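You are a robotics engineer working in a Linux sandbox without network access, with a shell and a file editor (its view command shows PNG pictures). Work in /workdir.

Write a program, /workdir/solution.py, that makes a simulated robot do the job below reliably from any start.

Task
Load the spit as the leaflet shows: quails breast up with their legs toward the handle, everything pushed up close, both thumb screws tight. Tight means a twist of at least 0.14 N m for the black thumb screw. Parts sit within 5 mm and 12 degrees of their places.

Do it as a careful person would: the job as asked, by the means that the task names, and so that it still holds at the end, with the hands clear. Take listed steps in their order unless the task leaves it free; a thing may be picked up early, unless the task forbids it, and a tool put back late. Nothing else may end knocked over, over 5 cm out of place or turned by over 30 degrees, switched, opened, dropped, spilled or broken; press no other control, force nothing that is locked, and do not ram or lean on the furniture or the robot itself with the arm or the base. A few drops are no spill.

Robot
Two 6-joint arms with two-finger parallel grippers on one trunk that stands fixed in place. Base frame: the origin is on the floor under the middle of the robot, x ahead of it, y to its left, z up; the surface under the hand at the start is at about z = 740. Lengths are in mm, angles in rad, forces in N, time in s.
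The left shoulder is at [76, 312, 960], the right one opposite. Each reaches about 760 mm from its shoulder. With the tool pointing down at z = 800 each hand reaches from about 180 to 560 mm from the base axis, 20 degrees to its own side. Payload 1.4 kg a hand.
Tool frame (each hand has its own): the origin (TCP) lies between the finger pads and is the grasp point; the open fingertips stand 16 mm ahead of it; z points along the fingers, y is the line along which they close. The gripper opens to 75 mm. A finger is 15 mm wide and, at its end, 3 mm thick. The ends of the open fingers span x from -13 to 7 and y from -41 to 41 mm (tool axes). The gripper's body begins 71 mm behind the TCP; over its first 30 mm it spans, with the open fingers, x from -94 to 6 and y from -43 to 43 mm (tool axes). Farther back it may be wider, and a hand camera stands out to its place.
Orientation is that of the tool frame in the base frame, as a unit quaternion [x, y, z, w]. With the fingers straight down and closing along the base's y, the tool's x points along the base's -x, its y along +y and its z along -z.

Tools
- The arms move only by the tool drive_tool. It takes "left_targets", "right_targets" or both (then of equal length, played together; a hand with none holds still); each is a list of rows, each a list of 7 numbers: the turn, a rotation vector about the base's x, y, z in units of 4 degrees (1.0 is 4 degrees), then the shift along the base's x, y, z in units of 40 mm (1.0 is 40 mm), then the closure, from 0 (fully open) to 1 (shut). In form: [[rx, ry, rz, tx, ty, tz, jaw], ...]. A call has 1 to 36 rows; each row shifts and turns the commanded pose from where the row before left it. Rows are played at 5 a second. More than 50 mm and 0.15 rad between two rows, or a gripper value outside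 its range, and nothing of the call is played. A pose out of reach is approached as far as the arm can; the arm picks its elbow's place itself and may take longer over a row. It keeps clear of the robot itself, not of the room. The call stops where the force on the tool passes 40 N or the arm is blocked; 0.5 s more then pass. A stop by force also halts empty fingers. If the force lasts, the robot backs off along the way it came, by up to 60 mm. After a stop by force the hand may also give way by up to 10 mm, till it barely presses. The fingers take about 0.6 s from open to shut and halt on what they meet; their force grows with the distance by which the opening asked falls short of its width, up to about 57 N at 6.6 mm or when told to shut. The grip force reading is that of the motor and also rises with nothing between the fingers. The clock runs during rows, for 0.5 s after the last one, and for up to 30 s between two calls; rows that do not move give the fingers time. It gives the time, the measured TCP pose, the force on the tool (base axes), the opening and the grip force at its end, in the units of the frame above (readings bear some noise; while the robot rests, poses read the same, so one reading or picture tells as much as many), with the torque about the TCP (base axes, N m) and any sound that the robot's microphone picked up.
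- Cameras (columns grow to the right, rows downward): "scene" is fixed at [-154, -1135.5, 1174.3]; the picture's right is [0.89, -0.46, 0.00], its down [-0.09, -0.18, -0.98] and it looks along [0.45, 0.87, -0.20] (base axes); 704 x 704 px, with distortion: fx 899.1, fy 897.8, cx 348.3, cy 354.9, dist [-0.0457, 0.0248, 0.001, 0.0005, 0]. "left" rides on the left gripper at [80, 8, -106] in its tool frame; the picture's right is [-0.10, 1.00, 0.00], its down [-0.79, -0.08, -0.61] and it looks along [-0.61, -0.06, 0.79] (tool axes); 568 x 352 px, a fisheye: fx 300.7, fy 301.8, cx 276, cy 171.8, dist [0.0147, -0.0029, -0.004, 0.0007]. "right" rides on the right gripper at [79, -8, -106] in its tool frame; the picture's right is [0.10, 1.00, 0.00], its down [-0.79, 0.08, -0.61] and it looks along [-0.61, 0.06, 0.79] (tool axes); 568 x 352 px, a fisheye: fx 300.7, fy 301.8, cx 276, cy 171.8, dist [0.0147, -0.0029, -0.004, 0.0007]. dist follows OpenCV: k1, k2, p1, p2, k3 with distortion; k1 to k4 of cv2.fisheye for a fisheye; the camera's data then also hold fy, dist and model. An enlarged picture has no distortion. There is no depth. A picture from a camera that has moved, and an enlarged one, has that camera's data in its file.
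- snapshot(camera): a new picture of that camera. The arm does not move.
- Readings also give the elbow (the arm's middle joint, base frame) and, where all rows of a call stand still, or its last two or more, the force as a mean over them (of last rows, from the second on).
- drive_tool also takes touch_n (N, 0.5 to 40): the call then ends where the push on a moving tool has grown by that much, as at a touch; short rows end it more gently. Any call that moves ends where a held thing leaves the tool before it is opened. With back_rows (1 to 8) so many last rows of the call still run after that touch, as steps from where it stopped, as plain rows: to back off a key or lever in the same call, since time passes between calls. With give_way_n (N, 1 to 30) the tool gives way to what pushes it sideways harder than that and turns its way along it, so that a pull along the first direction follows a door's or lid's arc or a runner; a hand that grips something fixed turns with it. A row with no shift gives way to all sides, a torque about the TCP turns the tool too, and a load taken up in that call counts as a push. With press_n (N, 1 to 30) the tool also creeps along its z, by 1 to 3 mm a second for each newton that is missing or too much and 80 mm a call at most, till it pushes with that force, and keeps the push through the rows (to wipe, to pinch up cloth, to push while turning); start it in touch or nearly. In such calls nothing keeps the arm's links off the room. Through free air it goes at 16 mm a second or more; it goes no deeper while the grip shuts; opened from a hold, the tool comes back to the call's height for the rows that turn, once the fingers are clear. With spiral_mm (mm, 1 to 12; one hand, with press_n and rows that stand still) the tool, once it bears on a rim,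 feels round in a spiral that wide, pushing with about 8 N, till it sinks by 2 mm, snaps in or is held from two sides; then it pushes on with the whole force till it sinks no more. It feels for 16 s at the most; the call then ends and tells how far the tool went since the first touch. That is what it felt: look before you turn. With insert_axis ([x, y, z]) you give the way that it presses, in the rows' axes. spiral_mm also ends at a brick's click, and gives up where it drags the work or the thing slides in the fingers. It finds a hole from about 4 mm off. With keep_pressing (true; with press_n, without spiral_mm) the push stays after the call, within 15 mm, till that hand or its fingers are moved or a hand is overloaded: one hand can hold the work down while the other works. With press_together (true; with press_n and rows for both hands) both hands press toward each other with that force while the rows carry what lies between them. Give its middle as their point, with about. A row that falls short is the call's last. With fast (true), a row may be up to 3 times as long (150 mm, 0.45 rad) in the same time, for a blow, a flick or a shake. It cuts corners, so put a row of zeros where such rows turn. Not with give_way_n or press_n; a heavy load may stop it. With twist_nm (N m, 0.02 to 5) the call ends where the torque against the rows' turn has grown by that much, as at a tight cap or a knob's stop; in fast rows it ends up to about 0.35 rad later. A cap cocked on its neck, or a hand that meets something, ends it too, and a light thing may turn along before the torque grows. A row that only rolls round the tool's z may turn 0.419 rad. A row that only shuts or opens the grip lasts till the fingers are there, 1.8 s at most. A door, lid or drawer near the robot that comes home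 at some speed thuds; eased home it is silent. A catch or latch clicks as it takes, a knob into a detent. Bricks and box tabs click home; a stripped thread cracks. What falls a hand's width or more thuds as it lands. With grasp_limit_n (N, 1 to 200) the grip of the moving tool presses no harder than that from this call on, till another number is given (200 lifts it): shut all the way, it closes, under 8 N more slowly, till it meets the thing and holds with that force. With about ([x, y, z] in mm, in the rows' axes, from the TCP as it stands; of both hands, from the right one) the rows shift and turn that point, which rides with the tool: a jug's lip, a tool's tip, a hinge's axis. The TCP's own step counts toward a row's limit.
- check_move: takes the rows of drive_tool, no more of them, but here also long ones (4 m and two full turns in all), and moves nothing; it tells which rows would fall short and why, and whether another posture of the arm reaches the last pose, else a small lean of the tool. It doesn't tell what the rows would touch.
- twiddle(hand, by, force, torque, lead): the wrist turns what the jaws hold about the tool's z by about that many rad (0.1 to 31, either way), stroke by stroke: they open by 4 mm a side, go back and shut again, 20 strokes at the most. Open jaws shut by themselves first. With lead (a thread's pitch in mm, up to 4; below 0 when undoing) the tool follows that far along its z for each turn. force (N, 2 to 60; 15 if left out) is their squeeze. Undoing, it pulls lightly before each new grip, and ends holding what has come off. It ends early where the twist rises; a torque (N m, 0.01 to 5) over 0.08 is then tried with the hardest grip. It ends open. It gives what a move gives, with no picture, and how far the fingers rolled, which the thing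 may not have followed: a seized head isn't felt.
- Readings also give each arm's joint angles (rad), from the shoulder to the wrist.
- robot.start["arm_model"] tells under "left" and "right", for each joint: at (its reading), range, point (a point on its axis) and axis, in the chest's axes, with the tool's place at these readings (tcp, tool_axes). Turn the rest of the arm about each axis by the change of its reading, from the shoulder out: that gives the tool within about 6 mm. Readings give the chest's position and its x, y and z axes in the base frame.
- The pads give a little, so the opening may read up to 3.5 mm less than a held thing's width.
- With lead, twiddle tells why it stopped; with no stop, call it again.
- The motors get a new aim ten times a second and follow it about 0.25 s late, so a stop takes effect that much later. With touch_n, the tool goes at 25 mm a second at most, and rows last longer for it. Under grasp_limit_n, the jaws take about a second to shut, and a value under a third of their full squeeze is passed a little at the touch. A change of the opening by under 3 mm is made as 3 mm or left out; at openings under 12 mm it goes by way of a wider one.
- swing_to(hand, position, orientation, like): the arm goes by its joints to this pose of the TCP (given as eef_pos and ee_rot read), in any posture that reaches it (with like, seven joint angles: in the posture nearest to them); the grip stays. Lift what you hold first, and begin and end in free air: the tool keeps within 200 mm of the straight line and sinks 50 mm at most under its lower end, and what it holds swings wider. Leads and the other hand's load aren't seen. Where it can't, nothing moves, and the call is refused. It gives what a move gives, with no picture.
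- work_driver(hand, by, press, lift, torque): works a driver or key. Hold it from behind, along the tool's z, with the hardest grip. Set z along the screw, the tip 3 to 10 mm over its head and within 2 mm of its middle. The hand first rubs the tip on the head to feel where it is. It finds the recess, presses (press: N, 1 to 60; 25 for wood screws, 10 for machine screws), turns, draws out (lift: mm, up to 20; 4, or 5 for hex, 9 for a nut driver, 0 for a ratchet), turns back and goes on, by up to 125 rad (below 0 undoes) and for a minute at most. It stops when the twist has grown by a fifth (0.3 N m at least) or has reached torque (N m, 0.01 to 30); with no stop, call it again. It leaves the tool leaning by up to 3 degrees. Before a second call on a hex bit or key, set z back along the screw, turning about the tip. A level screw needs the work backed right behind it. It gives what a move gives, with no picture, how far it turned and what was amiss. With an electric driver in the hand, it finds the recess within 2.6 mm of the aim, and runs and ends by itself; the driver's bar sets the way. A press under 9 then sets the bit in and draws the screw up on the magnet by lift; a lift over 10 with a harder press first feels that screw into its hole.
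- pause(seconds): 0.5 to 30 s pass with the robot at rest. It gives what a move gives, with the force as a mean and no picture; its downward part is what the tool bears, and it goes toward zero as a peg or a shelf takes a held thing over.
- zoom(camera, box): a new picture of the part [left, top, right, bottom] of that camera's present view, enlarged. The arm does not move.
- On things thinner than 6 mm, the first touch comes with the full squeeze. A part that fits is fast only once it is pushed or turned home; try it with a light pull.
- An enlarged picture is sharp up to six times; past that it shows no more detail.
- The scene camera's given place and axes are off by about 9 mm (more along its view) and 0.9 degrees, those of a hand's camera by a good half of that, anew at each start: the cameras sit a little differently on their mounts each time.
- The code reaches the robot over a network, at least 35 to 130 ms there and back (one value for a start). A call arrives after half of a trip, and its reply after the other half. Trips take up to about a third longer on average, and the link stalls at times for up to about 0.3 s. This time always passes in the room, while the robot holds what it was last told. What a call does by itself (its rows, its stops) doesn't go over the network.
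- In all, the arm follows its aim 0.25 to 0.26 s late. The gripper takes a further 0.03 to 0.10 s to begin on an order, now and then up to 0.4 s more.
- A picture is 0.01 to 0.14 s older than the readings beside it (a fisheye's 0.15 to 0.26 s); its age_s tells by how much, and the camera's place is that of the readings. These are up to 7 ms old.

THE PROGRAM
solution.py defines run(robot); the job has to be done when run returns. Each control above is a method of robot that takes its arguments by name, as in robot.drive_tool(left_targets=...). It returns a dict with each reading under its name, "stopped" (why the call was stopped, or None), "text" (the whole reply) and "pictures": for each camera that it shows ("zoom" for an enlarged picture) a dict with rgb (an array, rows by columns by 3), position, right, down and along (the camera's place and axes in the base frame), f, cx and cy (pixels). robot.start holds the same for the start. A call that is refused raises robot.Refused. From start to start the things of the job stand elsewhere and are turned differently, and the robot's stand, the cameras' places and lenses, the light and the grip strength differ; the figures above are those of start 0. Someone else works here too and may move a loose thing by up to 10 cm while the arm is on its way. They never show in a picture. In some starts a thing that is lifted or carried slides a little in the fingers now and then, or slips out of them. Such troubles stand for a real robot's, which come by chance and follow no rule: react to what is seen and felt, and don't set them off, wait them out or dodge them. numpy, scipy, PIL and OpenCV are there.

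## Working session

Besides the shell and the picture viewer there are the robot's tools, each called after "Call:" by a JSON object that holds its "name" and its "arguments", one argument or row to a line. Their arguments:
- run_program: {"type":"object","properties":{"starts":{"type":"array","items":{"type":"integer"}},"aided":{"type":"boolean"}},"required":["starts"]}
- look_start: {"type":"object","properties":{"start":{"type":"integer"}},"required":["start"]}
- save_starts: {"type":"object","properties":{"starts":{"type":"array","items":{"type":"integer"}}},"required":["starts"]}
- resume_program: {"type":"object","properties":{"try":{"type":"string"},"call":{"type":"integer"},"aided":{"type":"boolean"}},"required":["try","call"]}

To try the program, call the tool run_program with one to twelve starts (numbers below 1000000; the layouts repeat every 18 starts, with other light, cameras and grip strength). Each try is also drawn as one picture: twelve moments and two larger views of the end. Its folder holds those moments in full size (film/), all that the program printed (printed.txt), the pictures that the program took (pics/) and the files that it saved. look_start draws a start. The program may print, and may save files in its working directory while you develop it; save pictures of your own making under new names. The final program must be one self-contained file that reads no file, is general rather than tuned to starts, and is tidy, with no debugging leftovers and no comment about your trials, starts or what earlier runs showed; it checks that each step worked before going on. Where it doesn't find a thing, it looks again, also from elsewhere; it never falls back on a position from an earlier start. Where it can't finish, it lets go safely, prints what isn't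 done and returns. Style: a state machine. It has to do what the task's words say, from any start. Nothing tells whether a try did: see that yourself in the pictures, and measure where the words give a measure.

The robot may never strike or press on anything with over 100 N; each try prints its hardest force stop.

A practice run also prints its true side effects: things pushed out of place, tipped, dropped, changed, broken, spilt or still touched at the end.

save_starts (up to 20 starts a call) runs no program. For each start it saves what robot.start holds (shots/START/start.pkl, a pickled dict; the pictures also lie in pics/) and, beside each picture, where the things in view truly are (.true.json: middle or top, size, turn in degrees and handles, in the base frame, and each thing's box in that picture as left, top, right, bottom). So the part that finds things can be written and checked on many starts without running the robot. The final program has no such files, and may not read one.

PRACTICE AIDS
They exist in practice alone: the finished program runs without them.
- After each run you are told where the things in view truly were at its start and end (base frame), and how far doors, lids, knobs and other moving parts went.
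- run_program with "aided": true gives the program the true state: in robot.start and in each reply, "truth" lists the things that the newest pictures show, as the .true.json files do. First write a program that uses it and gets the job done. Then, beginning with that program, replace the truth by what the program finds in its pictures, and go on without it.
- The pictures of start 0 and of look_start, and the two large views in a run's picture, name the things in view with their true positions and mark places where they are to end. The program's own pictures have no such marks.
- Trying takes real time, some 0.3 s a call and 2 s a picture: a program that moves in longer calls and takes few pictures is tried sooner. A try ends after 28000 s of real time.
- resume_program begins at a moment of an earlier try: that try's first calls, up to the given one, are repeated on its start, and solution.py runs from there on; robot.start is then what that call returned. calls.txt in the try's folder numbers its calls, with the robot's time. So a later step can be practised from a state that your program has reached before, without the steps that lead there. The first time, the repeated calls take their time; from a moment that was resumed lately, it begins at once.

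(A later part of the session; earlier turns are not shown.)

```bash
cd /workdir && cat src/c_calib.py src/d_shapes.py src/e_fit.py
```

```text
# ---------------------------------------------------------------------------
# Self-calibration: bundle adjustment of the hand cameras' pictures
# ---------------------------------------------------------------------------
CALIBRATION_SPREAD = np.r_[deg([0.4, 1.0, 1.0, 3.0, 3.0, 3.0]), deg([0.5, 0.5, 0.5]), 4.0, 4.0, 9.0,
                           deg([0.4, 0.4, 0.25]), 4.0, 4.0, 4.0, 0.3]
POSE_SLACK = np.r_[deg([0.1, 0.1, 0.1]), 0.5, 0.5, 0.5]


def hand_in_picture(views):
    """Mask of the dark hand, which stays put while the rest of the picture changes."""
    brightest = np.percentile([view.rgb.max(2) for view in views], 80, axis=0)
    level = 0.62 * np.median(brightest[:100])
    return cv2.dilate((brightest < level).astype(np.uint8), np.ones((21, 21), np.uint8)) > 0


def feature_tracks(views):
    """Features matched over the views: for each sighting its view, its track and its ray."""
    sift = cv2.SIFT_create(1200, contrastThreshold=0.012)
    rays, marks = [], []
    for view in views:
        keys, descriptors = sift.detectAndCompute(cv2.cvtColor(view.rgb, cv2.COLOR_RGB2GRAY),
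                                                  (~view.blind).astype(np.uint8))
        rays.append(view.local_rays(np.array([key.pt for key in keys]) - 0.25))
        marks.append(np.sqrt(descriptors / descriptors.sum(1, keepdims=True)))
    parent = {}

    def root(key):
        while parent.setdefault(key, key) != key:
            key = parent[key]
        return key

    for i, j in itertools.combinations(range(len(views)), 2):
        likeness = marks[i] @ marks[j].T
        a, b = np.arange(len(likeness)), likeness.argmax(1)
        best, mutual = likeness[a, b], likeness.argmax(0)[b] == a
        likeness[a, b] = 0
        normals = unit(np.cross(rays[i] @ views[i].T[:3, :3].T, views[i].eye - views[j].eye))
        off_plane = np.abs((normals * (rays[j][b] @ views[j].T[:3, :3].T)).sum(1))
        keep = mutual & (1 - best < 0.64 * (1 - likeness.max(1))) & (off_plane < 0.22)
        a, b = a[keep], b[keep]
        if len(a) < 12:
            continue
        _, good = cv2.findEssentialMat(rays[i][a, :2] / rays[i][a, 2:], rays[j][b, :2] / rays[j][b, 2:],
                                       np.eye(3), cv2.RANSAC, 0.999, 0.004)
        if good is not None and good.sum() >= 12:
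            for x, y in zip(a[good.ravel() > 0], b[good.ravel() > 0]):
                parent[root((i, x))] = root((j, y))
    groups = {}
    for key in list(parent):
        groups.setdefault(root(key), []).append(key)
    tracks = [g for g in groups.values() if len(g) >= 3 and len({i for i, _ in g}) == len(g)]
    sightings = [(i, n, rays[i][k]) for n, track in enumerate(tracks) for i, k in track]
    if len(tracks) < 100:
        raise Trouble("too few features to calibrate the arms")
    return tuple(np.array(column) for column in zip(*sightings))


def summed(index, values, count):
    total = np.zeros((count,) + values.shape[1:])
    np.add.at(total, index, values)
    return total


def calibrate(arms, shots):
    """Fits the arms' calibration to shots (arm, motors, play, view) and corrects the views' poses."""
    views = [shot[3] for shot in shots]
    cam, track, rays = feature_tracks(views)
    cams, tracks, size = len(views), track.max() + 1, len(CALIBRATION_SPREAD)

    def predicted(shot, nudge=0.0):
        arm, motors, play, _ = shot
        arm = copy.copy(arm)
        arm.set_calibration(arm.calibration + nudge)
        return arm.tool_at(arm.joints_for(motors, play)) @ arm.mount

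    def sight_lines():
        T = np.array([view.T for view in views])[cam]
        return T[:, :3, 3], np.einsum("nij,nj->ni", T[:, :3, :3], rays)

    eyes, lines = sight_lines()
    across = np.eye(3) - lines[:, :, None] * lines[:, None, :]
    points = np.linalg.solve(summed(track, across, tracks) + 1e-9 * np.eye(3),
                             summed(track, across @ eyes[..., None], tracks))[..., 0]
    for scale in np.repeat([0.06, 0.02, 0.008, 0.003, 0.0015], 4):
        eyes, lines = sight_lines()
        distance = norm(points[track] - eyes)
        toward = (points[track] - eyes) / distance[:, None]
        error = (toward - lines)[..., None]
        weight = (1 / (0.7 * scale * (1 + (norm(error[..., 0]) / scale) ** 2)) ** 2)[:, None, None]
        by_point = (np.eye(3) - toward[:, :, None] * toward[:, None, :]) / distance[:, None, None]
        by_cam = np.concatenate([skew(lines), -by_point], 2)
        point_t, cam_t = weight * by_point.transpose(0, 2, 1), weight * by_cam.transpose(0, 2, 1)
        point_inverse = np.linalg.inv(summed(track, point_t @ by_point, tracks) + 1e-4 * np.eye(3))
        point_slope = summed(track, point_t @ error, tracks)
        mixed = np.zeros((tracks, cams, 6, 3))
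        mixed[track, cam] = cam_t @ by_point
        mixed = mixed.reshape(tracks, cams * 6, 3)
        reduced = mixed @ point_inverse
        cam_matrix = block_diag(*summed(cam, cam_t @ by_cam, cams)) - np.tensordot(reduced, mixed, ([0, 2], [0, 2]))
        cam_slope = summed(cam, cam_t @ error, cams).ravel() - (reduced @ point_slope).sum(0).ravel()

        tie = np.zeros((cams * 6, cams * 6 + size * len(arms)))
        tie[:, :cams * 6] = np.eye(cams * 6)
        gap = np.zeros(cams * 6)
        for i, shot in enumerate(shots):
            T = predicted(shot)
            gap[6 * i:6 * i + 6] = difference(views[i].T, T)
            for k, nudge in enumerate(np.diag(CALIBRATION_SPREAD * 1e-3)):
                change = difference(predicted(shot, nudge), T) / nudge[k]
                tie[6 * i:6 * i + 6, cams * 6 + size * arms.index(shot[0]) + k] = -change
        slack = np.tile(POSE_SLACK, cams)
        tie_weight = 1 / slack ** 2 / (1 + (gap / slack / (2500 * scale)) ** 2)
        prior = np.tile(CALIBRATION_SPREAD ** -2, len(arms))
        step = -np.linalg.solve(
            block_diag(cam_matrix, np.diag(prior)) + tie.T @ (tie_weight[:, None] * tie),
            np.r_[cam_slope, prior * np.concatenate([arm.calibration for arm in arms])] + tie.T @ (tie_weight * gap))
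        points -= (point_inverse @ (point_slope + (step[:cams * 6] @ mixed)[..., None]))[..., 0]
        for view, change in zip(views, step[:cams * 6].reshape(-1, 6)):
            view.T = pose(turn(change[:3]) @ view.T[:3, :3], view.eye + change[3:])
        for arm, change in zip(arms, step[cams * 6:].reshape(-1, size)):
            arm.set_calibration(arm.calibration + change)
    return gap.reshape(-1, 6), np.bincount(cam[norm(error[..., 0]) < 0.004], minlength=cams)


SURVEY_JOINTS = np.array([
    (-0.8, 0.0, 2.1, 0.8, 1.1, 1.7), (-0.35, 0.3, 1.85, 0.3, 1.3, 0.6), (-0.35, 0.55, 1.4, 1.0, 1.05, 0.8),
    (-0.2, 0.6, 1.4, 1.0, 1.0, 1.7), (-0.1, -0.1, 2.15, 0.35, 1.2, 0.5), (-0.2, -0.05, 1.9, 0.8, 1.15, -0.2),
    (0.1, 0.8, 0.9, 1.2, 1.1, -0.5), (-0.4, 0.8, 0.9, 1.4, 1.7, -1.7), (0.0, 0.2, 1.7, 0.7, 1.7, -0.7),
    (0.0, 0.6, 1.4, 1.0, 2.1, -1.7), (0.4, 0.5, 1.5, 0.8, 2.0, -1.4), (0.6, -0.1, 2.1, 1.0, 1.7, -1.4),
    (0.65, 0.1, 2.0, 0.75, 2.3, -0.2), (0.4, 0.7, 1.1, 1.4, 1.9, -0.3), (0.35, 0.5, 1.1, 1.3, 1.9, 0.9),
    (0.35, -0.3, 2.35, 0.45, 2.1, 0.8), (-0.1, 0.1, 1.7, 1.35, 1.6, 0.1)])


def survey(arms):
    """Both hands look over the table from many postures; returns the shots."""
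    def shoot(arm):
        view = arm.snapshot()
        return arm, arm.motors, arm.play, view

    shots = [shoot(arm) for arm in arms]
    for q in SURVEY_JOINTS:
        paths = {arm: arm.joint_path(q) for arm in arms}
        drive({arm: arm.rows_to(arm.aims_along(path + path[-1:]), itertools.repeat(FULL_OPENING))
               for arm, path in paths.items()})
        shots += [shoot(arm) for arm in arms]
    for arm in arms:
        views = [shot[3] for shot in shots if shot[0] is arm]
        blind = hand_in_picture(views)
        for view in views:
            view.blind = blind
    return shots


# ---------------------------------------------------------------------------
# Shapes: stacks of convex slices, used for seeing things and for keeping clear of them
# ---------------------------------------------------------------------------
def square(x, half_y, half_z, y=0.0, z=0.0):
    """A rectangular ring across the x axis."""
    return np.array([(x, y + a * half_y, z + b * half_z) for a, b in ((1, 1), (-1, 1), (-1, -1), (1, -1))], float)


def lathe(profile, sides=20, y=0.0):
    """Rings round the x axis from pairs of place and radius."""
    angles = (np.arange(sides) + 0.5) * 2 * np.pi / sides
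    return np.array([np.c_[np.full(sides, x), y + r * np.cos(angles), r * np.sin(angles)] for x, r in profile])


def upright(rings):
    """Rings round the x axis, stood up so that they run round the z axis."""
    return np.asarray(rings)[..., [1, 2, 0]]


def block(low, high):
    middle, half = (np.array(high) + low) / 2, (np.array(high) - low) / 2
    return np.array([square(x, half[1], half[2], middle[1], middle[2]) for x in (low[0], high[0])])


class Shape:
    """Solids, each a stack of rings, and marks, each a ring on a face with that face's normal."""

    def __init__(self, solids, marks=(), spacing=2.5):
        self.slices, self.pieces, edges = [], [], []
        for rings in map(np.asarray, solids):
            middles = rings.mean(1)
            along = unit(np.cross(rings[0, 1] - rings[0, 0], rings[0, 2] - rings[0, 1]))
            along *= np.sign(along @ (middles[-1] - middles[0]))
            ahead = np.roll(rings, -1, 1)
            faces = unit(np.cross(ahead[1:] - rings[:-1], rings[1:] - ahead[:-1]))
            faces *= np.sign(((rings[1:] - middles[1:, None]) * faces).sum(-1))[..., None]
            caps = np.tile(along, (1, rings.shape[1], 1))
            layers = np.concatenate([-caps, faces, caps])
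            edges += zip(*(a.reshape(-1, 3) for a in (rings, ahead, layers[:-1], layers[1:])))
            edges += zip(*(a.reshape(-1, 3) for a in (rings[:-1], rings[1:], faces, np.roll(faces, 1, 1))))
            for k, sides in enumerate(faces):
                normals = np.r_[sides, [-along, along]]
                self.pieces.append(rings[k:k + 2].reshape(-1, 3))
                self.slices.append((normals, (normals * np.r_[rings[k], middles[k:k + 2]]).sum(1)))
        for ring, normal in marks:
            edges += [(a, b, normal, normal) for a, b in zip(ring, np.roll(ring, -1, 0))]
        start, end, one, other = (np.array(column, float) for column in zip(*edges))
        counts = np.ceil(norm(end - start) / spacing).astype(int)
        index = np.repeat(np.arange(len(counts)), counts)
        shares = np.concatenate([(np.arange(n) + 0.5) / n for n in counts])
        self.points = start[index] + (end - start)[index] * shares[:, None]
        self.tangents, self.faces = unit(end - start)[index], np.array([one[index], other[index]])
        bend = self.faces.prod(0).sum(1)
        self.sharp = (bend < 0.8) | (bend > 0.99999)
        self.corners = np.unique(np.r_[start, end], axis=0)
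        self.hull = np.r_[self.corners, self.points[self.sharp]]
        self.low, self.high = self.corners.min(0), self.corners.max(0)

    def clearance(self, points, enough):
        """About how far the nearest point lies outside the shape, if that is less than enough."""
        near = points[((points > self.low - enough) & (points < self.high + enough)).all(1)]
        if not len(near):
            return enough
        return min(enough, *((near @ normals.T - levels).max(1).min() for normals, levels in self.slices))

    def hides(self, points, eye, grow=-0.3):
        """Which points lie behind the shape, as seen from eye."""
        hidden = np.zeros(len(points), bool)
        for normals, levels in self.slices:
            outside, rate = points @ normals.T - levels - grow, (eye - points) @ normals.T
            crossing = -outside / np.where(np.abs(rate) < 1e-9, 1e-9, rate)
            hidden |= np.where(rate < 0, crossing, 0).max(1, initial=0) < np.where(rate >= 0, crossing, 1).min(1)
        return hidden

    def outline(self, eye):
        """The edge points that show from eye, and their tangents."""
        front = (self.faces * (eye - self.points)).sum(-1) > 0
        index = np.flatnonzero((front[0] != front[1]) | (self.sharp & front[0]))
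        index = index[~self.hides(self.points[index], eye)]
        return self.points[index], self.tangents[index]


class Fleshy(Shape):
    """A rough solid whose outline is that of chains of balls (x, y, z, radius), mirrored in y."""

    def __init__(self, solids, chains):
        super().__init__(solids, spacing=6)
        balls = np.concatenate([np.linspace(a, b, int(norm(np.subtract(a, b)) / 2.5) + 2)
                                for chain in chains for a, b in zip(chain, chain[1:])])
        self.balls = np.unique(np.r_[balls, balls * [1, -1, 1, 1]], axis=0)

    def outline(self, eye):
        centres, radii = self.balls[:, :3], self.balls[:, 3]
        sight = unit(centres - eye)
        counts = (radii * 3).astype(int)
        ball = np.repeat(np.arange(len(radii)), counts)
        angles = np.concatenate([np.arange(n) * 2 * np.pi / n for n in counts])[:, None]
        sideways = unit(np.cross(sight, EX + 0.3 * EY))
        outward = sideways[ball] * np.cos(angles) + np.cross(sight, sideways)[ball] * np.sin(angles)
        points = centres[ball] + outward * radii[ball, None]
        rays, limits = unit(points - eye), np.sqrt(1 - ((radii - 0.12) / norm(centres - eye)) ** 2)
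        free = np.arange(len(points))
        for some in (slice(None, None, 6), slice(None)):
            free = free[~(rays[free] @ sight[some].T > limits[some]).any(1)]
        return points[free], np.cross(outward, sight[ball])[free]


def tine(start, end, y):
    return lathe([(start, 1.5), (end - np.sign(end) * 7, 1.5), (end, 0.5)], 8, y)


def hole_rims(half_length, half):
    return [(square(half_length, half, half), EX), (square(-half_length, half, half), -EX)]


def finger(side):
    return Shape([upright([square(z, (6.5 - back) / 2, thick / 2, (6.5 + back) / 2, side * thick / 2)
                           for z, back, thick in ((16, -5, 3), (-11, -32, 8), (-33, -65, 15), (-44, -94, 21),
                                                  (-75, -94, 24))])], spacing=5)


# Parts: x runs along the hole (for a screw: toward its tip) and z is up.
BEARING = Shape([lathe([(-11.8, 16), (-6, 16), (-4, 13.5), (4, 13.5), (6, 16), (11.8, 16)], 24)], hole_rims(11.8, 6.5))
END_FORK = Shape([block((-11, -14, -11), (11, 14, 11)), upright(lathe([(11, 7), (21, 7)])),
                  tine(11, 46, 10.5), tine(11, 46, -10.5)],
                 hole_rims(11, 7) + [(upright(lathe([(21, 3.25)], 10))[0], EZ)])
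DOUBLE_FORK = Shape([block((-7, -14, -11), (7, 14, 11))] +
                    [tine(7 * way, 42 * way, y) for way in (1, -1) for y in (10.5, -10.5)], hole_rims(7, 7))
SCREW = Shape([lathe([(-7, 12.3), (7, 12.3)], 24), lathe([(7, 5.5), (25, 5.5)], 16), lathe([(25, 2.5), (34, 2.5)], 10)])
HANDLE = Shape([lathe([(-50, 14.4), (-34, 14.4)], 8), lathe([(-34, 14.1), (45, 14.1), (50, 11)], 8)],
               [(square(-50, 6.5, 6.5), -EX)], spacing=4)
QUAIL = Fleshy([lathe([(-47, 19), (-35, 27), (22, 27), (47, 13)], 10) + 5.5 * EZ], [
    [(-35.6, 14.5, 4.4, 7.2), (-23, 7.6, 0.8, 17.4), (0.1, 4.5, -2, 15.8), (27, 1.1, -6.8, 12.2)],           # flank
    [(-36, 9.9, 18.5, 9.2), (-24.4, 7.5, 19.9, 12.3), (-16.1, 8.7, 20.1, 11), (-8.6, 9.5, 19.3, 9.6)],       # breast
    [(-33.1, 11.6, 12.4, 9.1), (-14, 10.1, 11, 11.1)],                                                       # side
    [(10, 2.9, 12, 10.9), (20.2, 2.7, 10, 7.7)],                                                             # belly
    [(5.9, 15.6, 15.1, 11.7), (16.9, 16.1, 14.3, 8.5), (26.9, 13.3, 16, 7.1), (38.8, 9.2, 11.6, 4.1),
     (43.3, 7.5, 9.8, 4.4)],                                                                                 # leg
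    [(5.8, 11.4, -7.4, 14.2), (16.2, 10.3, -4.2, 14.3)],                                                     # thigh
    [(26.9, 10.5, 0.6, 5.6), (37.5, 6.6, 2.6, 4.6)],                                                         # hip
    [(-21.9, 23.5, -3.4, 3.2), (-13.6, 24.9, -5.3, 3.9), (-25.1, 24.2, -9.7, 2.7), (-39.6, 21.7, -15.4, 3)],  # wing
    [(-33.3, 11.5, -5.7, 5.1), (-38.8, 7.1, -5.8, 2.7)],                                                     # shoulder
    [(-42.9, 5.4, -11.5, 3.8), (-42.9, 0.9, -12.9, 4.5)],                                                    # neck
    [(30.1, 0, -7.7, 9), (40.3, 0, -10.1, 4.5)]])                                                            # tail

# Furniture. The stand's origin is the middle of its collar's face; x runs along the rod.
ROD_HEIGHT, ROD_LENGTH, POINT_LENGTH = 80.0, 448.0, 15.0
STAND = Shape([block((-89, -49.5, -ROD_HEIGHT), (0, 49.5, -70)), block((-73.5, -20.5, -70), (-14, 20.5, 21.5)),
               lathe([(-14, 13), (0, 13)]), upright(lathe([(37, 18), (49, 18)], 9)) - [44, 0, 0],
               block((-125, -4, -4), (-73.5, 4, 4))], spacing=5)
COLLAR = Shape([block((-40, -20.5, -60), (-14, 20.5, 21.5)), lathe([(-14, 13), (0, 13)]), block((0, -4, -4), (50, 4, 4))])
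ROD = Shape([[square(0, 4, 4), square(ROD_LENGTH - POINT_LENGTH, 4, 4), square(ROD_LENGTH, 1, 1)]], spacing=4)
ROD_END = Shape([[square(-60, 4, 4), square(-POINT_LENGTH, 4, 4), square(0, 1, 1)]], spacing=2)
HOLDER = Shape([block((-55, -25, -9), (55, 25, 9))], spacing=6)
TRAY = Shape([block((-200, -57.5, -7), (200, 57.5, -3))] +
             [block((-200, y - 2, -3), (200, y + 2, 7)) for y in (-55.5, 55.5)] +
             [block((x - 2, -57.5, -3), (x + 2, 57.5, 7)) for x in (-198, 198)], spacing=10)
LEAFLET = Shape([[np.array([(x, 0, 0), (x, 192, 0), (x, 192, 264), (x, 136, 264)], float) for x in (-210, 210)]],
                spacing=15)

# The robot: its base in the base frame, its hand in the tool frame.
ROBOT_BASE = Shape([block((-200, -465, 600), (160, 465, 862)), block((-200, -70, 862), (60, 70, 1400))] +
                   [block((-10, y - 65, 862), (125, y + 65, 1000)) for y in (-300, 300)], spacing=25)
FINGERS = {1: finger(1), -1: finger(-1)}
PALM = Shape([block((-94, -43, -101), (7, 43, -71)), upright(lathe([(-200, 32), (-101, 32)], 8)) - [44, 0, 0],
              block((-20, -12, -122), (75, 12, -108)), block((66, -24, -130), (102, 24, -94))], spacing=10)

# ---------------------------------------------------------------------------
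# Fitting shapes to the edges in pictures
# ---------------------------------------------------------------------------
def sample(image, pixels):
    flat = np.asarray(pixels, np.float32).reshape(-1, pixels.shape[-2], 2)
    return cv2.remap(image, flat, None, cv2.INTER_LINEAR, borderMode=cv2.BORDER_REPLICATE).reshape(
        pixels.shape[:-1] + image.shape[2:])


def edges_in_view(shape, T, view):
    """The visible edge points: places, pixels and the edges' normals in the picture."""
    points, tangents = shape.outline(apply(inverse(T), view.eye))
    points = apply(T, points)
    pixels = view.project(points)
    along = view.project(points + 0.5 * tangents @ T[:3, :3].T) - pixels
    keep = view.shows(pixels, 4) & (norm(along) > 0.12 * view.scale(T[:3, 3]))
    for thing in view.screens:
        keep[keep] = ~thing.hides(points[keep], view.eye)
    return points[keep], pixels[keep], unit(along[keep])[:, ::-1] * [1, -1]


def edge_offsets(view, pixels, normals, span):
    """For each pixel, how far along its normal the likeliest edge lies, and how clear that edge is."""
    blur = max(0.9, span / 7)
    steps = np.arange(-np.ceil(span / blur * 1.5), np.ceil(span / blur * 1.5) + 1) * blur / 1.5
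    slopes = sample(view.slopes(blur), pixels[:, None] + steps[:, None] * normals[:, None]).reshape(
        len(pixels), len(steps), 2, 3)
    across = norm(np.einsum("nskc,nk->nsc", slopes, normals))
    aslant = norm(np.einsum("nskc,nk->nsc", slopes, normals[:, ::-1] * [1, -1]))
    strength = np.maximum(across - 1.5 * aslant, 0)
    before, here, after = across[:, :-2], across[:, 1:-1], across[:, 2:]
    clear = (strength ** 2 / (strength ** 2 + FAINT_EDGE ** 2))[:, 1:-1] * ((here > before) & (here >= after))
    best = (clear * (strength[:, 1:-1] + 1e-6) ** 0.25 * np.exp(-(steps[1:-1] / span) ** 2 * 1.5)).argmax(1)
    before, here, after, clear = (a[np.arange(len(best)), best] for a in (before, here, after, clear))
    finer = np.clip((after - before) / np.maximum(4 * here - 2 * before - 2 * after, 1e-9), -0.5, 0.5)
    return steps[best + 1] + finer * blur / 1.5, clear


FAINT_EDGE = 0.012


def fit(shape, T, views, spread, spans=(3, 2.5, 1.8, 1.2, 0.8), view_slack=0.9):
    """Pose near T at which the shape's edges match the views, and the share of its edges that were found.

    spread is how far the pose may stray: turns about and shifts along the shape's axes."""
    first = T
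    shifts = np.zeros((len(views), 2))
    found = 0.0
    for span in spans:
        size = 6 + shifts.size
        weights = np.r_[np.asarray(spread, float) ** -2, np.full(shifts.size, view_slack ** -2)]
        matrix = np.diag(weights)
        slope = -weights * np.r_[difference(inverse(first) @ T, np.eye(4)), shifts.ravel()]
        lines = []
        for i, view in enumerate(views):
            points, pixels, normals = edges_in_view(shape, T, view)
            if len(points) < 8:
                continue
            scale = view.scale(T[:3, 3])
            offsets, clear = edge_offsets(view, pixels + shifts[i] * scale, normals, max(span * scale, 2.0))
            moved = np.stack([((view.project(points + axis) - pixels) * normals).sum(1) for axis in T[:3, :3].T], 1)
            rows = np.zeros((len(points), size))
            rows[:, :3], rows[:, 3:6] = np.cross(apply(inverse(T), points), moved) / scale, moved / scale
            rows[:, 6 + 2 * i:8 + 2 * i] = normals
            lines.append(np.c_[rows, offsets / scale, clear, np.full(len(points), max(0.35 * span, 0.8 / scale))])
        if not lines:
            return T, 0.0
        lines = np.concatenate(lines)
        rows, offsets, clear, noise = lines[:, :size], *lines[:, size:].T
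        step = np.zeros(size)
        for _ in range(4):
            agree = clear / (1 + ((offsets - rows @ step) / noise) ** 2) ** 2
            weighted = rows.T * agree / (3 * noise) ** 2
            step = np.linalg.solve(matrix + weighted @ rows, slope + weighted @ offsets)
        T = T @ pose(turn(step[:3]), step[3:6])
        shifts += step[6:].reshape(-1, 2)
        found = np.mean(clear * (np.abs(offsets - rows @ step) < 1.5 * noise))
    return T, found


@functools.lru_cache(maxsize=14)
def edge_maps(view, shrink):
    """For eight edge directions, how near each pixel of the shrunk picture is to such an edge, less the clutter."""
    blind = view.blind[::shrink, ::shrink]
    slopes = view.slopes(0.9 * shrink)[::shrink, ::shrink].reshape(*blind.shape, 2, 3)
    channel = (slopes ** 2).sum(2).argmax(2)
    slope = np.take_along_axis(slopes, channel[..., None, None], 3)[..., 0]
    strength, angle = cv2.cartToPolar(slope[..., 0], slope[..., 1])
    pixels = np.stack(np.meshgrid(*map(np.arange, blind.shape[::-1])), -1)
    way = np.dstack([np.cos(angle), np.sin(angle)])
    crest = (strength >= sample(strength, pixels + way)) & (strength >= sample(strength, pixels - way))
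    faint = max(FAINT_EDGE * 1.3, 3.5 * float(np.median(strength)))
    clear = (crest & ~blind) * strength ** 2 / (strength ** 2 + faint ** 2)
    maps = []
    for k in range(8):
        near = clear * cv2.pow(np.cos(angle - k * np.pi / 8), 14)
        near = cv2.GaussianBlur(cv2.dilate(near, np.ones((3, 3), np.uint8)), (0, 0), 0.8)
        maps.append(np.pad(100 * (near - 0.7 * cv2.blur(near, (31, 31))), 1).round().astype(np.int8))
    return np.array(maps)


def grid(reach, step=2.0):
    """Shifts that fill a box with the given half sizes."""
    axes = [np.arange(-(r // step), r // step + 1) * step for r in reach]
    return np.stack(np.meshgrid(*axes), -1).reshape(-1, 3)


def match(shape, T, shifts, views):
    """How well the shape's edges match the views at T, for each of the shifts."""
    total, weight = np.zeros(len(shifts)), 1e-9
    for view in views:
        _, pixels, normals = edges_in_view(shape, T, view)
        if len(pixels) < 8:
            continue
        every = len(pixels) // 90 + 1
        shrink = max(1, int(view.scale(T[:3, 3]) / 1.2))
        maps = edge_maps(view, shrink)
        moves = np.rint((view.project(T[:3, 3] + shifts) - view.project(T[:3, 3])) / shrink).clip(-999, 999).astype(int)
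        _, first, back = np.unique(moves @ [1, 2048], return_index=True, return_inverse=True)
        spots, moves = np.rint(pixels[::every] / shrink).astype(np.int32) + 1, moves[first].astype(np.int32)
        bins = np.rint(np.arctan2(normals[::every, 1], normals[::every, 0]) * 8 / np.pi).astype(int) % 8
        _, height, width = maps.shape
        rows = (spots[:, 1:] + moves[:, 1]).clip(0, height - 1) + (bins[:, None] * height).astype(np.int32)
        scores = maps.take(rows * width + (spots[:, :1] + moves[:, 0]).clip(0, width - 1))
        total += scores.sum(0, dtype=np.int32)[back] * (0.01 * len(pixels) / len(spots))
        weight += len(pixels)
    return total / weight


def search(shape, guesses, shifts, views, spread, best_of=3, **options):
    """The best fit among the guesses, each tried with all the shifts."""
    tried = []
    for T in guesses:
        scores = match(shape, T, shifts, views) - 0.001 * norm(shifts)
        tried.append((scores.max(), shifted(T, shifts[scores.argmax()])))
    tried.sort(key=lambda entry: -entry[0])
    return max((fit(shape, T, views, spread, **options) for _, T in tried[:best_of]), key=lambda result: result[1])
```

```bash
cd /workdir && cat src/f_world.py src/g_parts.py
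```

```text
# ---------------------------------------------------------------------------
# The room as far as it is known, and moves that keep clear of it
# ---------------------------------------------------------------------------
class Thing:
    def __init__(self, name, shape, T):
        self.name, self.shape = name, shape
        self.put(T)

    def put(self, T):
        self.T = T
        corners = apply(T, self.shape.corners)
        self.low, self.high = corners.min(0), corners.max(0)

    @property
    def place(self):
        return self.T[:3, 3]

    def hides(self, points, eye, grow=-0.3):
        into = inverse(self.T)
        return self.shape.hides(apply(into, points), apply(into, eye), grow)

    def gap(self, other, enough):
        if (self.low > other.high + enough).any() or (other.low > self.high + enough).any():
            return enough
        T = inverse(self.T) @ other.T
        return min(self.shape.clearance(apply(T, other.shape.hull), enough),
                   other.shape.clearance(apply(inverse(T), self.shape.hull), enough))


def hand_at(T, opening):
    return [Thing("finger", FINGERS[side], T @ pose(None, EY * side * opening / 2)) for side in (1, -1)] + [
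        Thing("palm", PALM, T)]


PARKED = np.array([-0.95, -0.1, 1.85, 1.3, 1.57, -0.5])
READY = np.array([-0.1, -0.05, 1.75, 1.2, 1.57, 0.0])
ROOMY, TABLE = 14.0, 740.0


class World:
    def __init__(self):
        self.things = [Thing("robot", ROBOT_BASE, np.eye(4))]
        self.bad_poses = []

    def failure(self, tool, text):
        """Notes a pose of the tool that has led to a trouble, and returns that trouble."""
        self.bad_poses.append(tool)
        return Trouble(text)

    def failures_near(self, tool):
        return sum(norm(tool[:3, 3] - T[:3, 3]) < 14 and (tool * T)[:3, :3].sum() > 2.9 for T in self.bad_poses)

    def named(self, *names):
        return [thing for thing in self.things if thing.name in names]

    def gap(self, pieces, skip=(), enough=ROOMY):
        """The least distance from the pieces to the things that are not skipped."""
        least = enough
        for thing in self.things:
            if thing not in skip:
                for piece in pieces:
                    least = min(least, piece.gap(thing, max(least, 0.0)))
        return least

    def arm_gap(self, arm, q, enough=ROOMY):
        """The room round a hand and its load; height above the table counts for less, as things may be moved on it."""
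        T = arm.tool_at(q)
        pieces = hand_at(T, arm.width)
        if arm.held:
            pieces.append(Thing(arm.held.name, arm.held.shape, T @ inverse(arm.grasp)))
        return self.gap(pieces, (arm.held,), min(enough, 0.35 * (min(piece.low[2] for piece in pieces) - TABLE)))

    def escape(self, arm, q):
        """Postures, a small step apart, that lead from q out to where there is room."""
        start, first = arm.tool_at(q), self.arm_gap(arm, q)
        out = unit(unit((shoulder(arm.side) - start[:3, 3]) * [1, 1, 0]) + EZ - 2 * start[:3, 2])
        sizes = np.repeat([0.08, 9.0], 3)
        moves = np.r_[np.diag(sizes), -np.diag(sizes), [np.r_[0, 0, 0, 9 * way] for way in (out, -start[:3, 2])]]
        queue, seen, best = [(0.0, 0, np.zeros(6), [q], first)], set(), (first, [q])
        for _ in range(120):
            if not queue or best[0] >= ROOMY:
                break
            _, _, offset, way, gap = heapq.heappop(queue)
            best = max(best, (gap, way), key=lambda entry: entry[0])
            for move in offset + moves if gap < ROOMY else ():
                cell = tuple(np.rint(1.5 * move / sizes))
                q = None if cell in seen else arm.reach(pose(turn(move[:3]) @ start[:3, :3], start[:3, 3] + move[3:]), 0.03)
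                seen.add(cell)
                room = -np.inf if q is None else self.arm_gap(arm, q)
                if room > min(first, 3.0) - 1.5:
                    heapq.heappush(queue, (0.1 * len(way) - room - 0.07 * move[3:] @ out, len(seen), move, way + [q], room))
        return best[1]

    def stopovers(self, arm, ends, count):
        """Postures by way of which an arm may go between two ends, each after its penalty."""
        chance = np.random.default_rng(0)
        yield 0, READY
        for q in ends:
            T = arm.tool_at(q)
            inward = unit((shoulder(arm.side) - T[:3, 3]) * [1, 1, 0])
            for shift in (-50 * T[:3, 2], 50 * EZ + 15 * inward, 120 * EZ + 50 * inward, 30 * EZ + 90 * inward, 70 * inward):
                yield 0, arm.reach(shifted(T, shift))
            for _ in range(count):
                shift = chance.normal(40 * (EZ + inward), 50)
                yield 250, arm.reach(pose(turn(chance.normal(0, 0.25, 3)) @ T[:3, :3], T[:3, 3] + shift))
                yield 250, arm.reach(arm.tool_at(chance.normal(q - [0, 0.15, 0, 0, 0, 0], [0.06, 0.06, 0.06, 0.12, 0.12, 0.12])))

    def connect(self, arm, ends, count):
        """A chain of postures between two ends, with room to spare from each to the next; None if none is found."""
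        stops = [(0, q) for q in ends] + [stop for stop in self.stopovers(arm, ends, count) if stop[1] is not None]
        penalties, stops = (np.array(column) for column in zip(*stops))
        lengths = norm((stops[:, None] - stops) * [500, 500, 400, 250, 200, 110])

        @functools.cache
        def room(a, b):
            least = ROOMY
            for share in sorted(np.linspace(0, 1, int(lengths[a, b] / 20) + 2), key=lambda share: share * 5.1 % 1):
                least = self.arm_gap(arm, stops[a] + (stops[b] - stops[a]) * share, least) if least > 0.5 * most - 1 else least
            return least

        most = min(self.arm_gap(arm, q) for q in ends)
        for needed in (most - 2, 0.5 * most - 1):
            costs = lengths + 60 + penalties
            for _ in range(600):
                towards, way = dijkstra(costs.T, indices=1, return_predecessors=True)[1], [0]
                if towards[0] < 0:
                    break
                while way[-1] != 1:
                    way.append(towards[way[-1]])
                blocked = next((leg for leg in zip(way, way[1:]) if room(*sorted(leg)) <= needed), None)
                if not blocked:
                    return list(stops[way])
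                costs[blocked] = costs[blocked[::-1]] = np.inf
                costs[:, [stop for stop in blocked if room(stop, stop) <= needed]] = np.inf
        return None

    def route(self, arm, goal):
        """Joint postures, one for each row, that lead to the goal."""
        out, back = self.escape(arm, arm.q), self.escape(arm, goal)
        stops = self.connect(arm, (out[-1], back[-1]), 10) or self.connect(arm, (out[-1], back[-1]), 45)
        if not stops:
            raise Trouble("no clear way for the %s arm" % arm.name)
        return out[1:] + [q for a, b in zip(stops, stops[1:]) for q in arm.joint_path(b, start=a)] + back[-2::-1]

    def travel(self, arm, goal):
        for _ in range(3):
            arm.keep_in_step()
            arm.follow(self.route(arm, goal))
            if arm.in_step and np.abs(arm.q - goal).max() < 0.04:
                return
            arm.in_step = False
        raise Trouble("the %s arm does not get to where it is sent" % arm.name)

    def hidden(self, point, eye, target):
        near = point + 22 * unit(eye - point)
        return any(thing.hides(near[None], eye, 3)[0] for thing in self.things if thing not in target)

    def screen(self, views, point, radius, target=()):
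        """Tells the views which things may hide part of what lies round a point."""
        for view in views:
            line = np.linspace(point, view.eye, 12)
            view.screens = [thing for thing in self.things if thing not in target and
                            ((line > thing.low - radius) & (line < thing.high + radius)).all(1).any()]
        return views

    def viewpoint(self, arm, point, target=(), unlike=(), distance=190.0, wish=None):
        """A posture in which the hand's camera sees a point: about along wish, or else not along the lines in unlike."""
        options = []
        for roll, tilt, toward in itertools.product(np.arange(-2.4, 2.5, 0.4), (0.0, 0.3, 0.6, 0.9), np.arange(8) * np.pi / 4):
            R = turn(tilt * np.array([np.cos(toward), np.sin(toward), 0])) @ turn(roll * EZ) @ np.diag([-1.0, 1, -1])
            line = R @ arm.mount[:3, :3] @ unit([0, -0.27, 1])
            if wish is None:
                cost = 6 * max([line @ other - 0.7 for other in unlike] + [0]) + 4 * max(line[2] + 0.75, 0)
            else:
                cost = 3 * norm(line - wish)
            for far in (1.0, 1.35, 1.8) if cost < 2.5 and (tilt or not toward) else ():
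                eye = point - line * distance * far
                q = arm.reach(pose(R, eye - R @ arm.mount[:3, 3]), 0.1)
                if q is not None:
                    options.append((cost + 0.25 * norm(q - arm.q) + 1.2 * far, q, eye))
        for _, q, eye in sorted(options, key=lambda option: option[0]):
            if self.arm_gap(arm, q, 20) >= 20 and not self.hidden(point, eye, target):
                return q
        raise Trouble("the %s hand finds no place to look from" % arm.name)


# ---------------------------------------------------------------------------
# The parts and the ways to hold them
# ---------------------------------------------------------------------------
Grip = collections.namedtuple("Grip", "T width cost spare give", defaults=(18.0, 0.0))
Grip.__doc__ = """T: the tool's pose in the part's frame; spare: how much wider than the part the fingers open;
give: how much narrower the part gets as the fingers turn it square to them."""
Hold = collections.namedtuple("Hold", "middle axis round width cost")
Hold.__doc__ = """A place to grip: the fingers close along the axis, or across it where the place is round."""
Kind = collections.namedtuple("Kind", "shape rests half squeeze sure alike holds mounts")
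Kind.__doc__ = """rests: its poses on a table, the usual one first; half: half its length on the rod; sure: the share
of its edges that tells it is there; alike: turns that leave it the same; mounts: grips for putting it on the spit."""
UNTURNED, HALF_TURN = np.eye(4), pose(turn(np.pi * EZ))
QUARTER_ROLLS = [pose(turn(k * np.pi / 2 * EX)) for k in range(4)]
SCREW_REACH, BOSS_TOP, APPROACH = 34.0, 21.0, 30.0


def grip(closing, approach, depth, width, cost=0.0, through=(0, 0, 0)):
    """The fingertips end depth mm past the point through."""
    R = axes_from(closing, approach)
    return Grip(pose(R, through + (depth - 16) * R[:, 2]), width, cost)


def corner_grips(width, tines=True):
    """The fingers close along the rod, above it and on the robot's side of it, clear of the rod and the tines."""
    found = []
    for tilt in (0.3, 0.42, 0.54, 0.66, 0.76, 0.9, 1.05):
        approach = np.array([0, np.sin(tilt), -np.cos(tilt)])
        depth = max(5.2 * (np.sin(tilt) + np.cos(tilt)) + 0.5, tines * (10.5 * np.sin(tilt) + 2.3))
        found.append(grip(-EX, approach, -depth, width, abs(tilt - 0.5), 2 * np.cross(-EX, approach)))
    return found


def side_grips(width, depth, rolls, through, spare=18.0):
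    """The fingers close across the rod; way -1 has the camera on the stand's side."""
    return [grip(turn(roll * EX) @ EY * -way, turn(roll * EX) @ turn(lean * EY) @ -EZ, depth, width,
                 min(roll, 0.8) + abs(lean) + 0.1 * way, through)._replace(spare=spare)
            for way in (1, -1) for roll in rolls for lean in (0.0, 0.3, -0.3, 0.6)]


def fingertips(name):
    """Shut fingers that push on the back of a part with their tips."""
    options = []
    for option in corner_grips(0, name != "bearing"):
        T = backed(shifted(option.T, (kind_of(name).half + 3.2) * EX), -9 if name == "handle" else 0)
        options.append(option._replace(T=turned(T, -0.22 * T[:3, 0], apply(T, (0, 0, 16))), spare=0))
    return options


def knob_grip(tilt):
    """In the screw's frame: the fingers hold the knob and lean by tilt from the screw's axis."""
    return grip(-EY, np.cos(tilt) * EX - np.sin(tilt) * EZ, 5, 24.5, 0.5 * tilt)


def standing(knob, azimuth):
    """Pose of an upright screw whose knob grips point toward the azimuth."""
    back = -np.array([np.cos(azimuth), np.sin(azimuth), 0.0])
    return pose(np.c_[-EZ, np.cross(back, -EZ), back], knob)


def fork_holds(length, tine_places):
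    """Across a fork's block, along it at its middle or at a corner, and on a tine."""
    return ([Hold((0, 0, 0), EY, False, 28, 0), Hold((0, 0, 0), EX, False, length, 0.2)] +
            [Hold((0, y, z), EX, False, length, 0.6) for y in (-9, 9) for z in (-7.5, 7.5)] +
            [Hold((x, y, 0), EX, True, 3, 2.5) for x in tine_places for y in (-10.5, 10.5)])


def resting(height, vector=(0, 0, 0)):
    return pose(turn(vector), height * EZ)


@functools.cache
def kind_of(name):
    middle, flips, square_turn = (0, 0, 0), (UNTURNED, HALF_TURN), np.pi / 2
    if name == "bearing":
        return Kind(BEARING, [resting(15), resting(15, np.pi / 4 * EX), resting(12, square_turn * EY)], 12, 30, 0.45,
                    [a @ b for a in QUARTER_ROLLS for b in flips],
                    [Hold(middle, EX, False, 24, 0), Hold(middle, EX, True, 30, 0.3)], corner_grips(24, False))
    if name == "end fork":
        return Kind(END_FORK, [resting(11), resting(14, square_turn * EX), resting(14, -square_turn * EX),
                               resting(11, -square_turn * EY), resting(21, np.pi * EX),
                               pose(turn(0.42 * EY) @ turn(np.pi * EX), 22 * EZ)],
                    11, 40, 0.45, [UNTURNED],
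                    fork_holds(22, (26, 36)) + [Hold((0, 0, 17), EZ, True, 14, 1.0), Hold((21, 0, 0), EY, False, 24, 1.2)],
                    corner_grips(22))
    if name == "double fork":
        return Kind(DOUBLE_FORK, [resting(11), resting(14, square_turn * EX)], 7, 40, 0.45,
                    [a @ b for a in QUARTER_ROLLS[::2] for b in flips],
                    fork_holds(14, (-32, -22, 22, 32)) + [Hold((x, 0, 0), EY, False, 24, 1.2) for x in (-19, 19)] +
                    [Hold(middle, EZ, False, 22, 0.1)],
                    corner_grips(14))
    if name == "handle":
        return Kind(HANDLE, [resting(13.3), resting(13.3, np.pi / 4 * EX)], 50, 50, 0.35, QUARTER_ROLLS,
                    [Hold((x, 0, 0), EX, True, 27, abs(x) / 35) for x in (0, -20, 20, -38, 38)],
                    side_grips(27, 7, (0.0, np.pi / 4, square_turn), (8, 0, 0)))
    if name == "quail":
        return Kind(QUAIL, [resting(21.5), resting(27, square_turn * EX), resting(27, -square_turn * EX),
                            resting(31, np.pi * EX)], 47, 16, 0.38, [UNTURNED],
                    [Hold((-6, 0, 1), EY, False, 54, 0), Hold((-6, 0, 5), EX, True, 54, 1.0)],
                    side_grips(56, 13, (0.0, 0.2, 0.35), (-4, 0, 4)) + side_grips(56, 7, (0.42,), (-4, 0, 5), 14) +
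                    side_grips(56, 13, (0.55, 0.7, 0.85), (4, 0, 4)))
    return Kind(SCREW, [resting(12.3), resting(13.8, 0.35 * EY), resting(34, square_turn * EY),
                        resting(7, -square_turn * EY)], 0, 40, 0.45, [pose(turn(k * np.pi / 6 * EX)) for k in range(12)],
                [Hold(middle, EX, True, 24.5, 0), Hold(middle, EX, False, 14, 0.8), Hold((18, 0, 0), EX, True, 11, 0.8)],
                [knob_grip(tilt) for tilt in (0.3, 0.55, 0.8, 0.95, 1.1)])


def next_rests(thing):
    """How a part is to be laid: in its usual way or, if it lies upside down, first on its side."""
    rests = kind_of(thing.name).rests
    if thing.name in ("quail", "end fork") and thing.T[2, 2] < -0.5:
        return rests[1:3]
    return rests[:2 if thing.name in ("handle", "bearing") else 1]


def is_toppled(thing):
    return all(thing.T[2, :3] @ (rest @ alike)[2, :3] < 0.9
               for rest in next_rests(thing) for alike in kind_of(thing.name).alike)


def view_size(thing):
    return 45 + (thing.shape.high - thing.shape.low).max()


def lying(name, toppled=False):
    """How far a part on the table may stray from a guess of its pose."""
    roll = {"screw": 0.01, "bearing": 0.2, "handle": 0.2}.get(name, 0.2 if toppled else 0.03)
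    return roll, 0.1 if toppled or name == "screw" else 0.03, 0.1, 5, 5, 5


def locate(name, guesses, shifts, views, spread):
    """The pose of a part near one of the guesses, and the share of its edges that were found."""
    best_of, spans = (5, (5, 5, 4, 4, 3, 3, 2.5, 2.5, 2, 2, 1.5, 1.2)) if name == "quail" else (3, (3, 2.5, 1.8, 1.2, 0.8))
    return search(kind_of(name).shape, guesses, shifts, views, spread, best_of, spans=spans,
                  view_slack=0.9 if len(views) > 1 else 0.05)


def fit_at_spot(name, spot, views, toppled):
    """Share of edges found and pose of the best fit of a part near a spot; if toppled, it may lie any way up."""
    kind, fits = kind_of(name), []
    for rests, spread in ((kind.rests[:1], lying(name)), (kind.rests[1:] * toppled, lying(name, True))):
        if rests and not any(found > kind.sure + 0.2 for _, found in fits):
            guesses = [pose(turn(yaw * EZ), spot) @ rest for rest in rests for yaw in np.arange(24) * np.pi / 12]
            fits.append(locate(name, guesses, grid([18 if name in ("screw", "bearing") else 30] * 2 + [10]), views, spread))
            fits.append(locate(name, swung(fits[-1][0], EZ, np.arange(-3, 4) * 0.05), grid([8, 8, 4]), views, spread))
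    return max(fits, key=lambda result: result[1])[::-1]


def wrong_way_round(T, views):
    """Whether a handle at T would have its steel end where the views show wood."""
    redder = 0.0
    for view in views:
        facing = 13 * unit(apply(inverse(T), view.eye) * [0, 1, 1])
        pixels = view.project(apply(T, facing + np.outer([-45, -42, -39, 37, 40, 43], EX)))
        redness = np.log(sample(view.rgb, pixels) + 25.0) @ [1, 0, -1]
        redder += (np.median(redness[:3]) - np.median(redness[3:])) * view.shows(pixels).all()
    return redder > 0.1


def settled(name, T):
    """The pose in which a part comes to rest on the table when it is let go at T."""
    kind = kind_of(name)
    rest = max((rest @ alike for rest in kind.rests for alike in kind.alike), key=lambda rest: rest[2, :3] @ T[2, :3])
    R = T[:3, :3] @ rest[:3, :3].T
    return pose(turn(np.arctan2(R[1, 0] - R[0, 1], R[0, 0] + R[1, 1]) * EZ), np.r_[T[:2, 3], TABLE]) @ rest


def swung(T, axis, angles, about=None):
    return [turned(T, angle * axis, T[:3, 3] if about is None else about) for angle in angles]


def backed(T, distance):
    return shifted(T, -distance * T[:3, 2])
```

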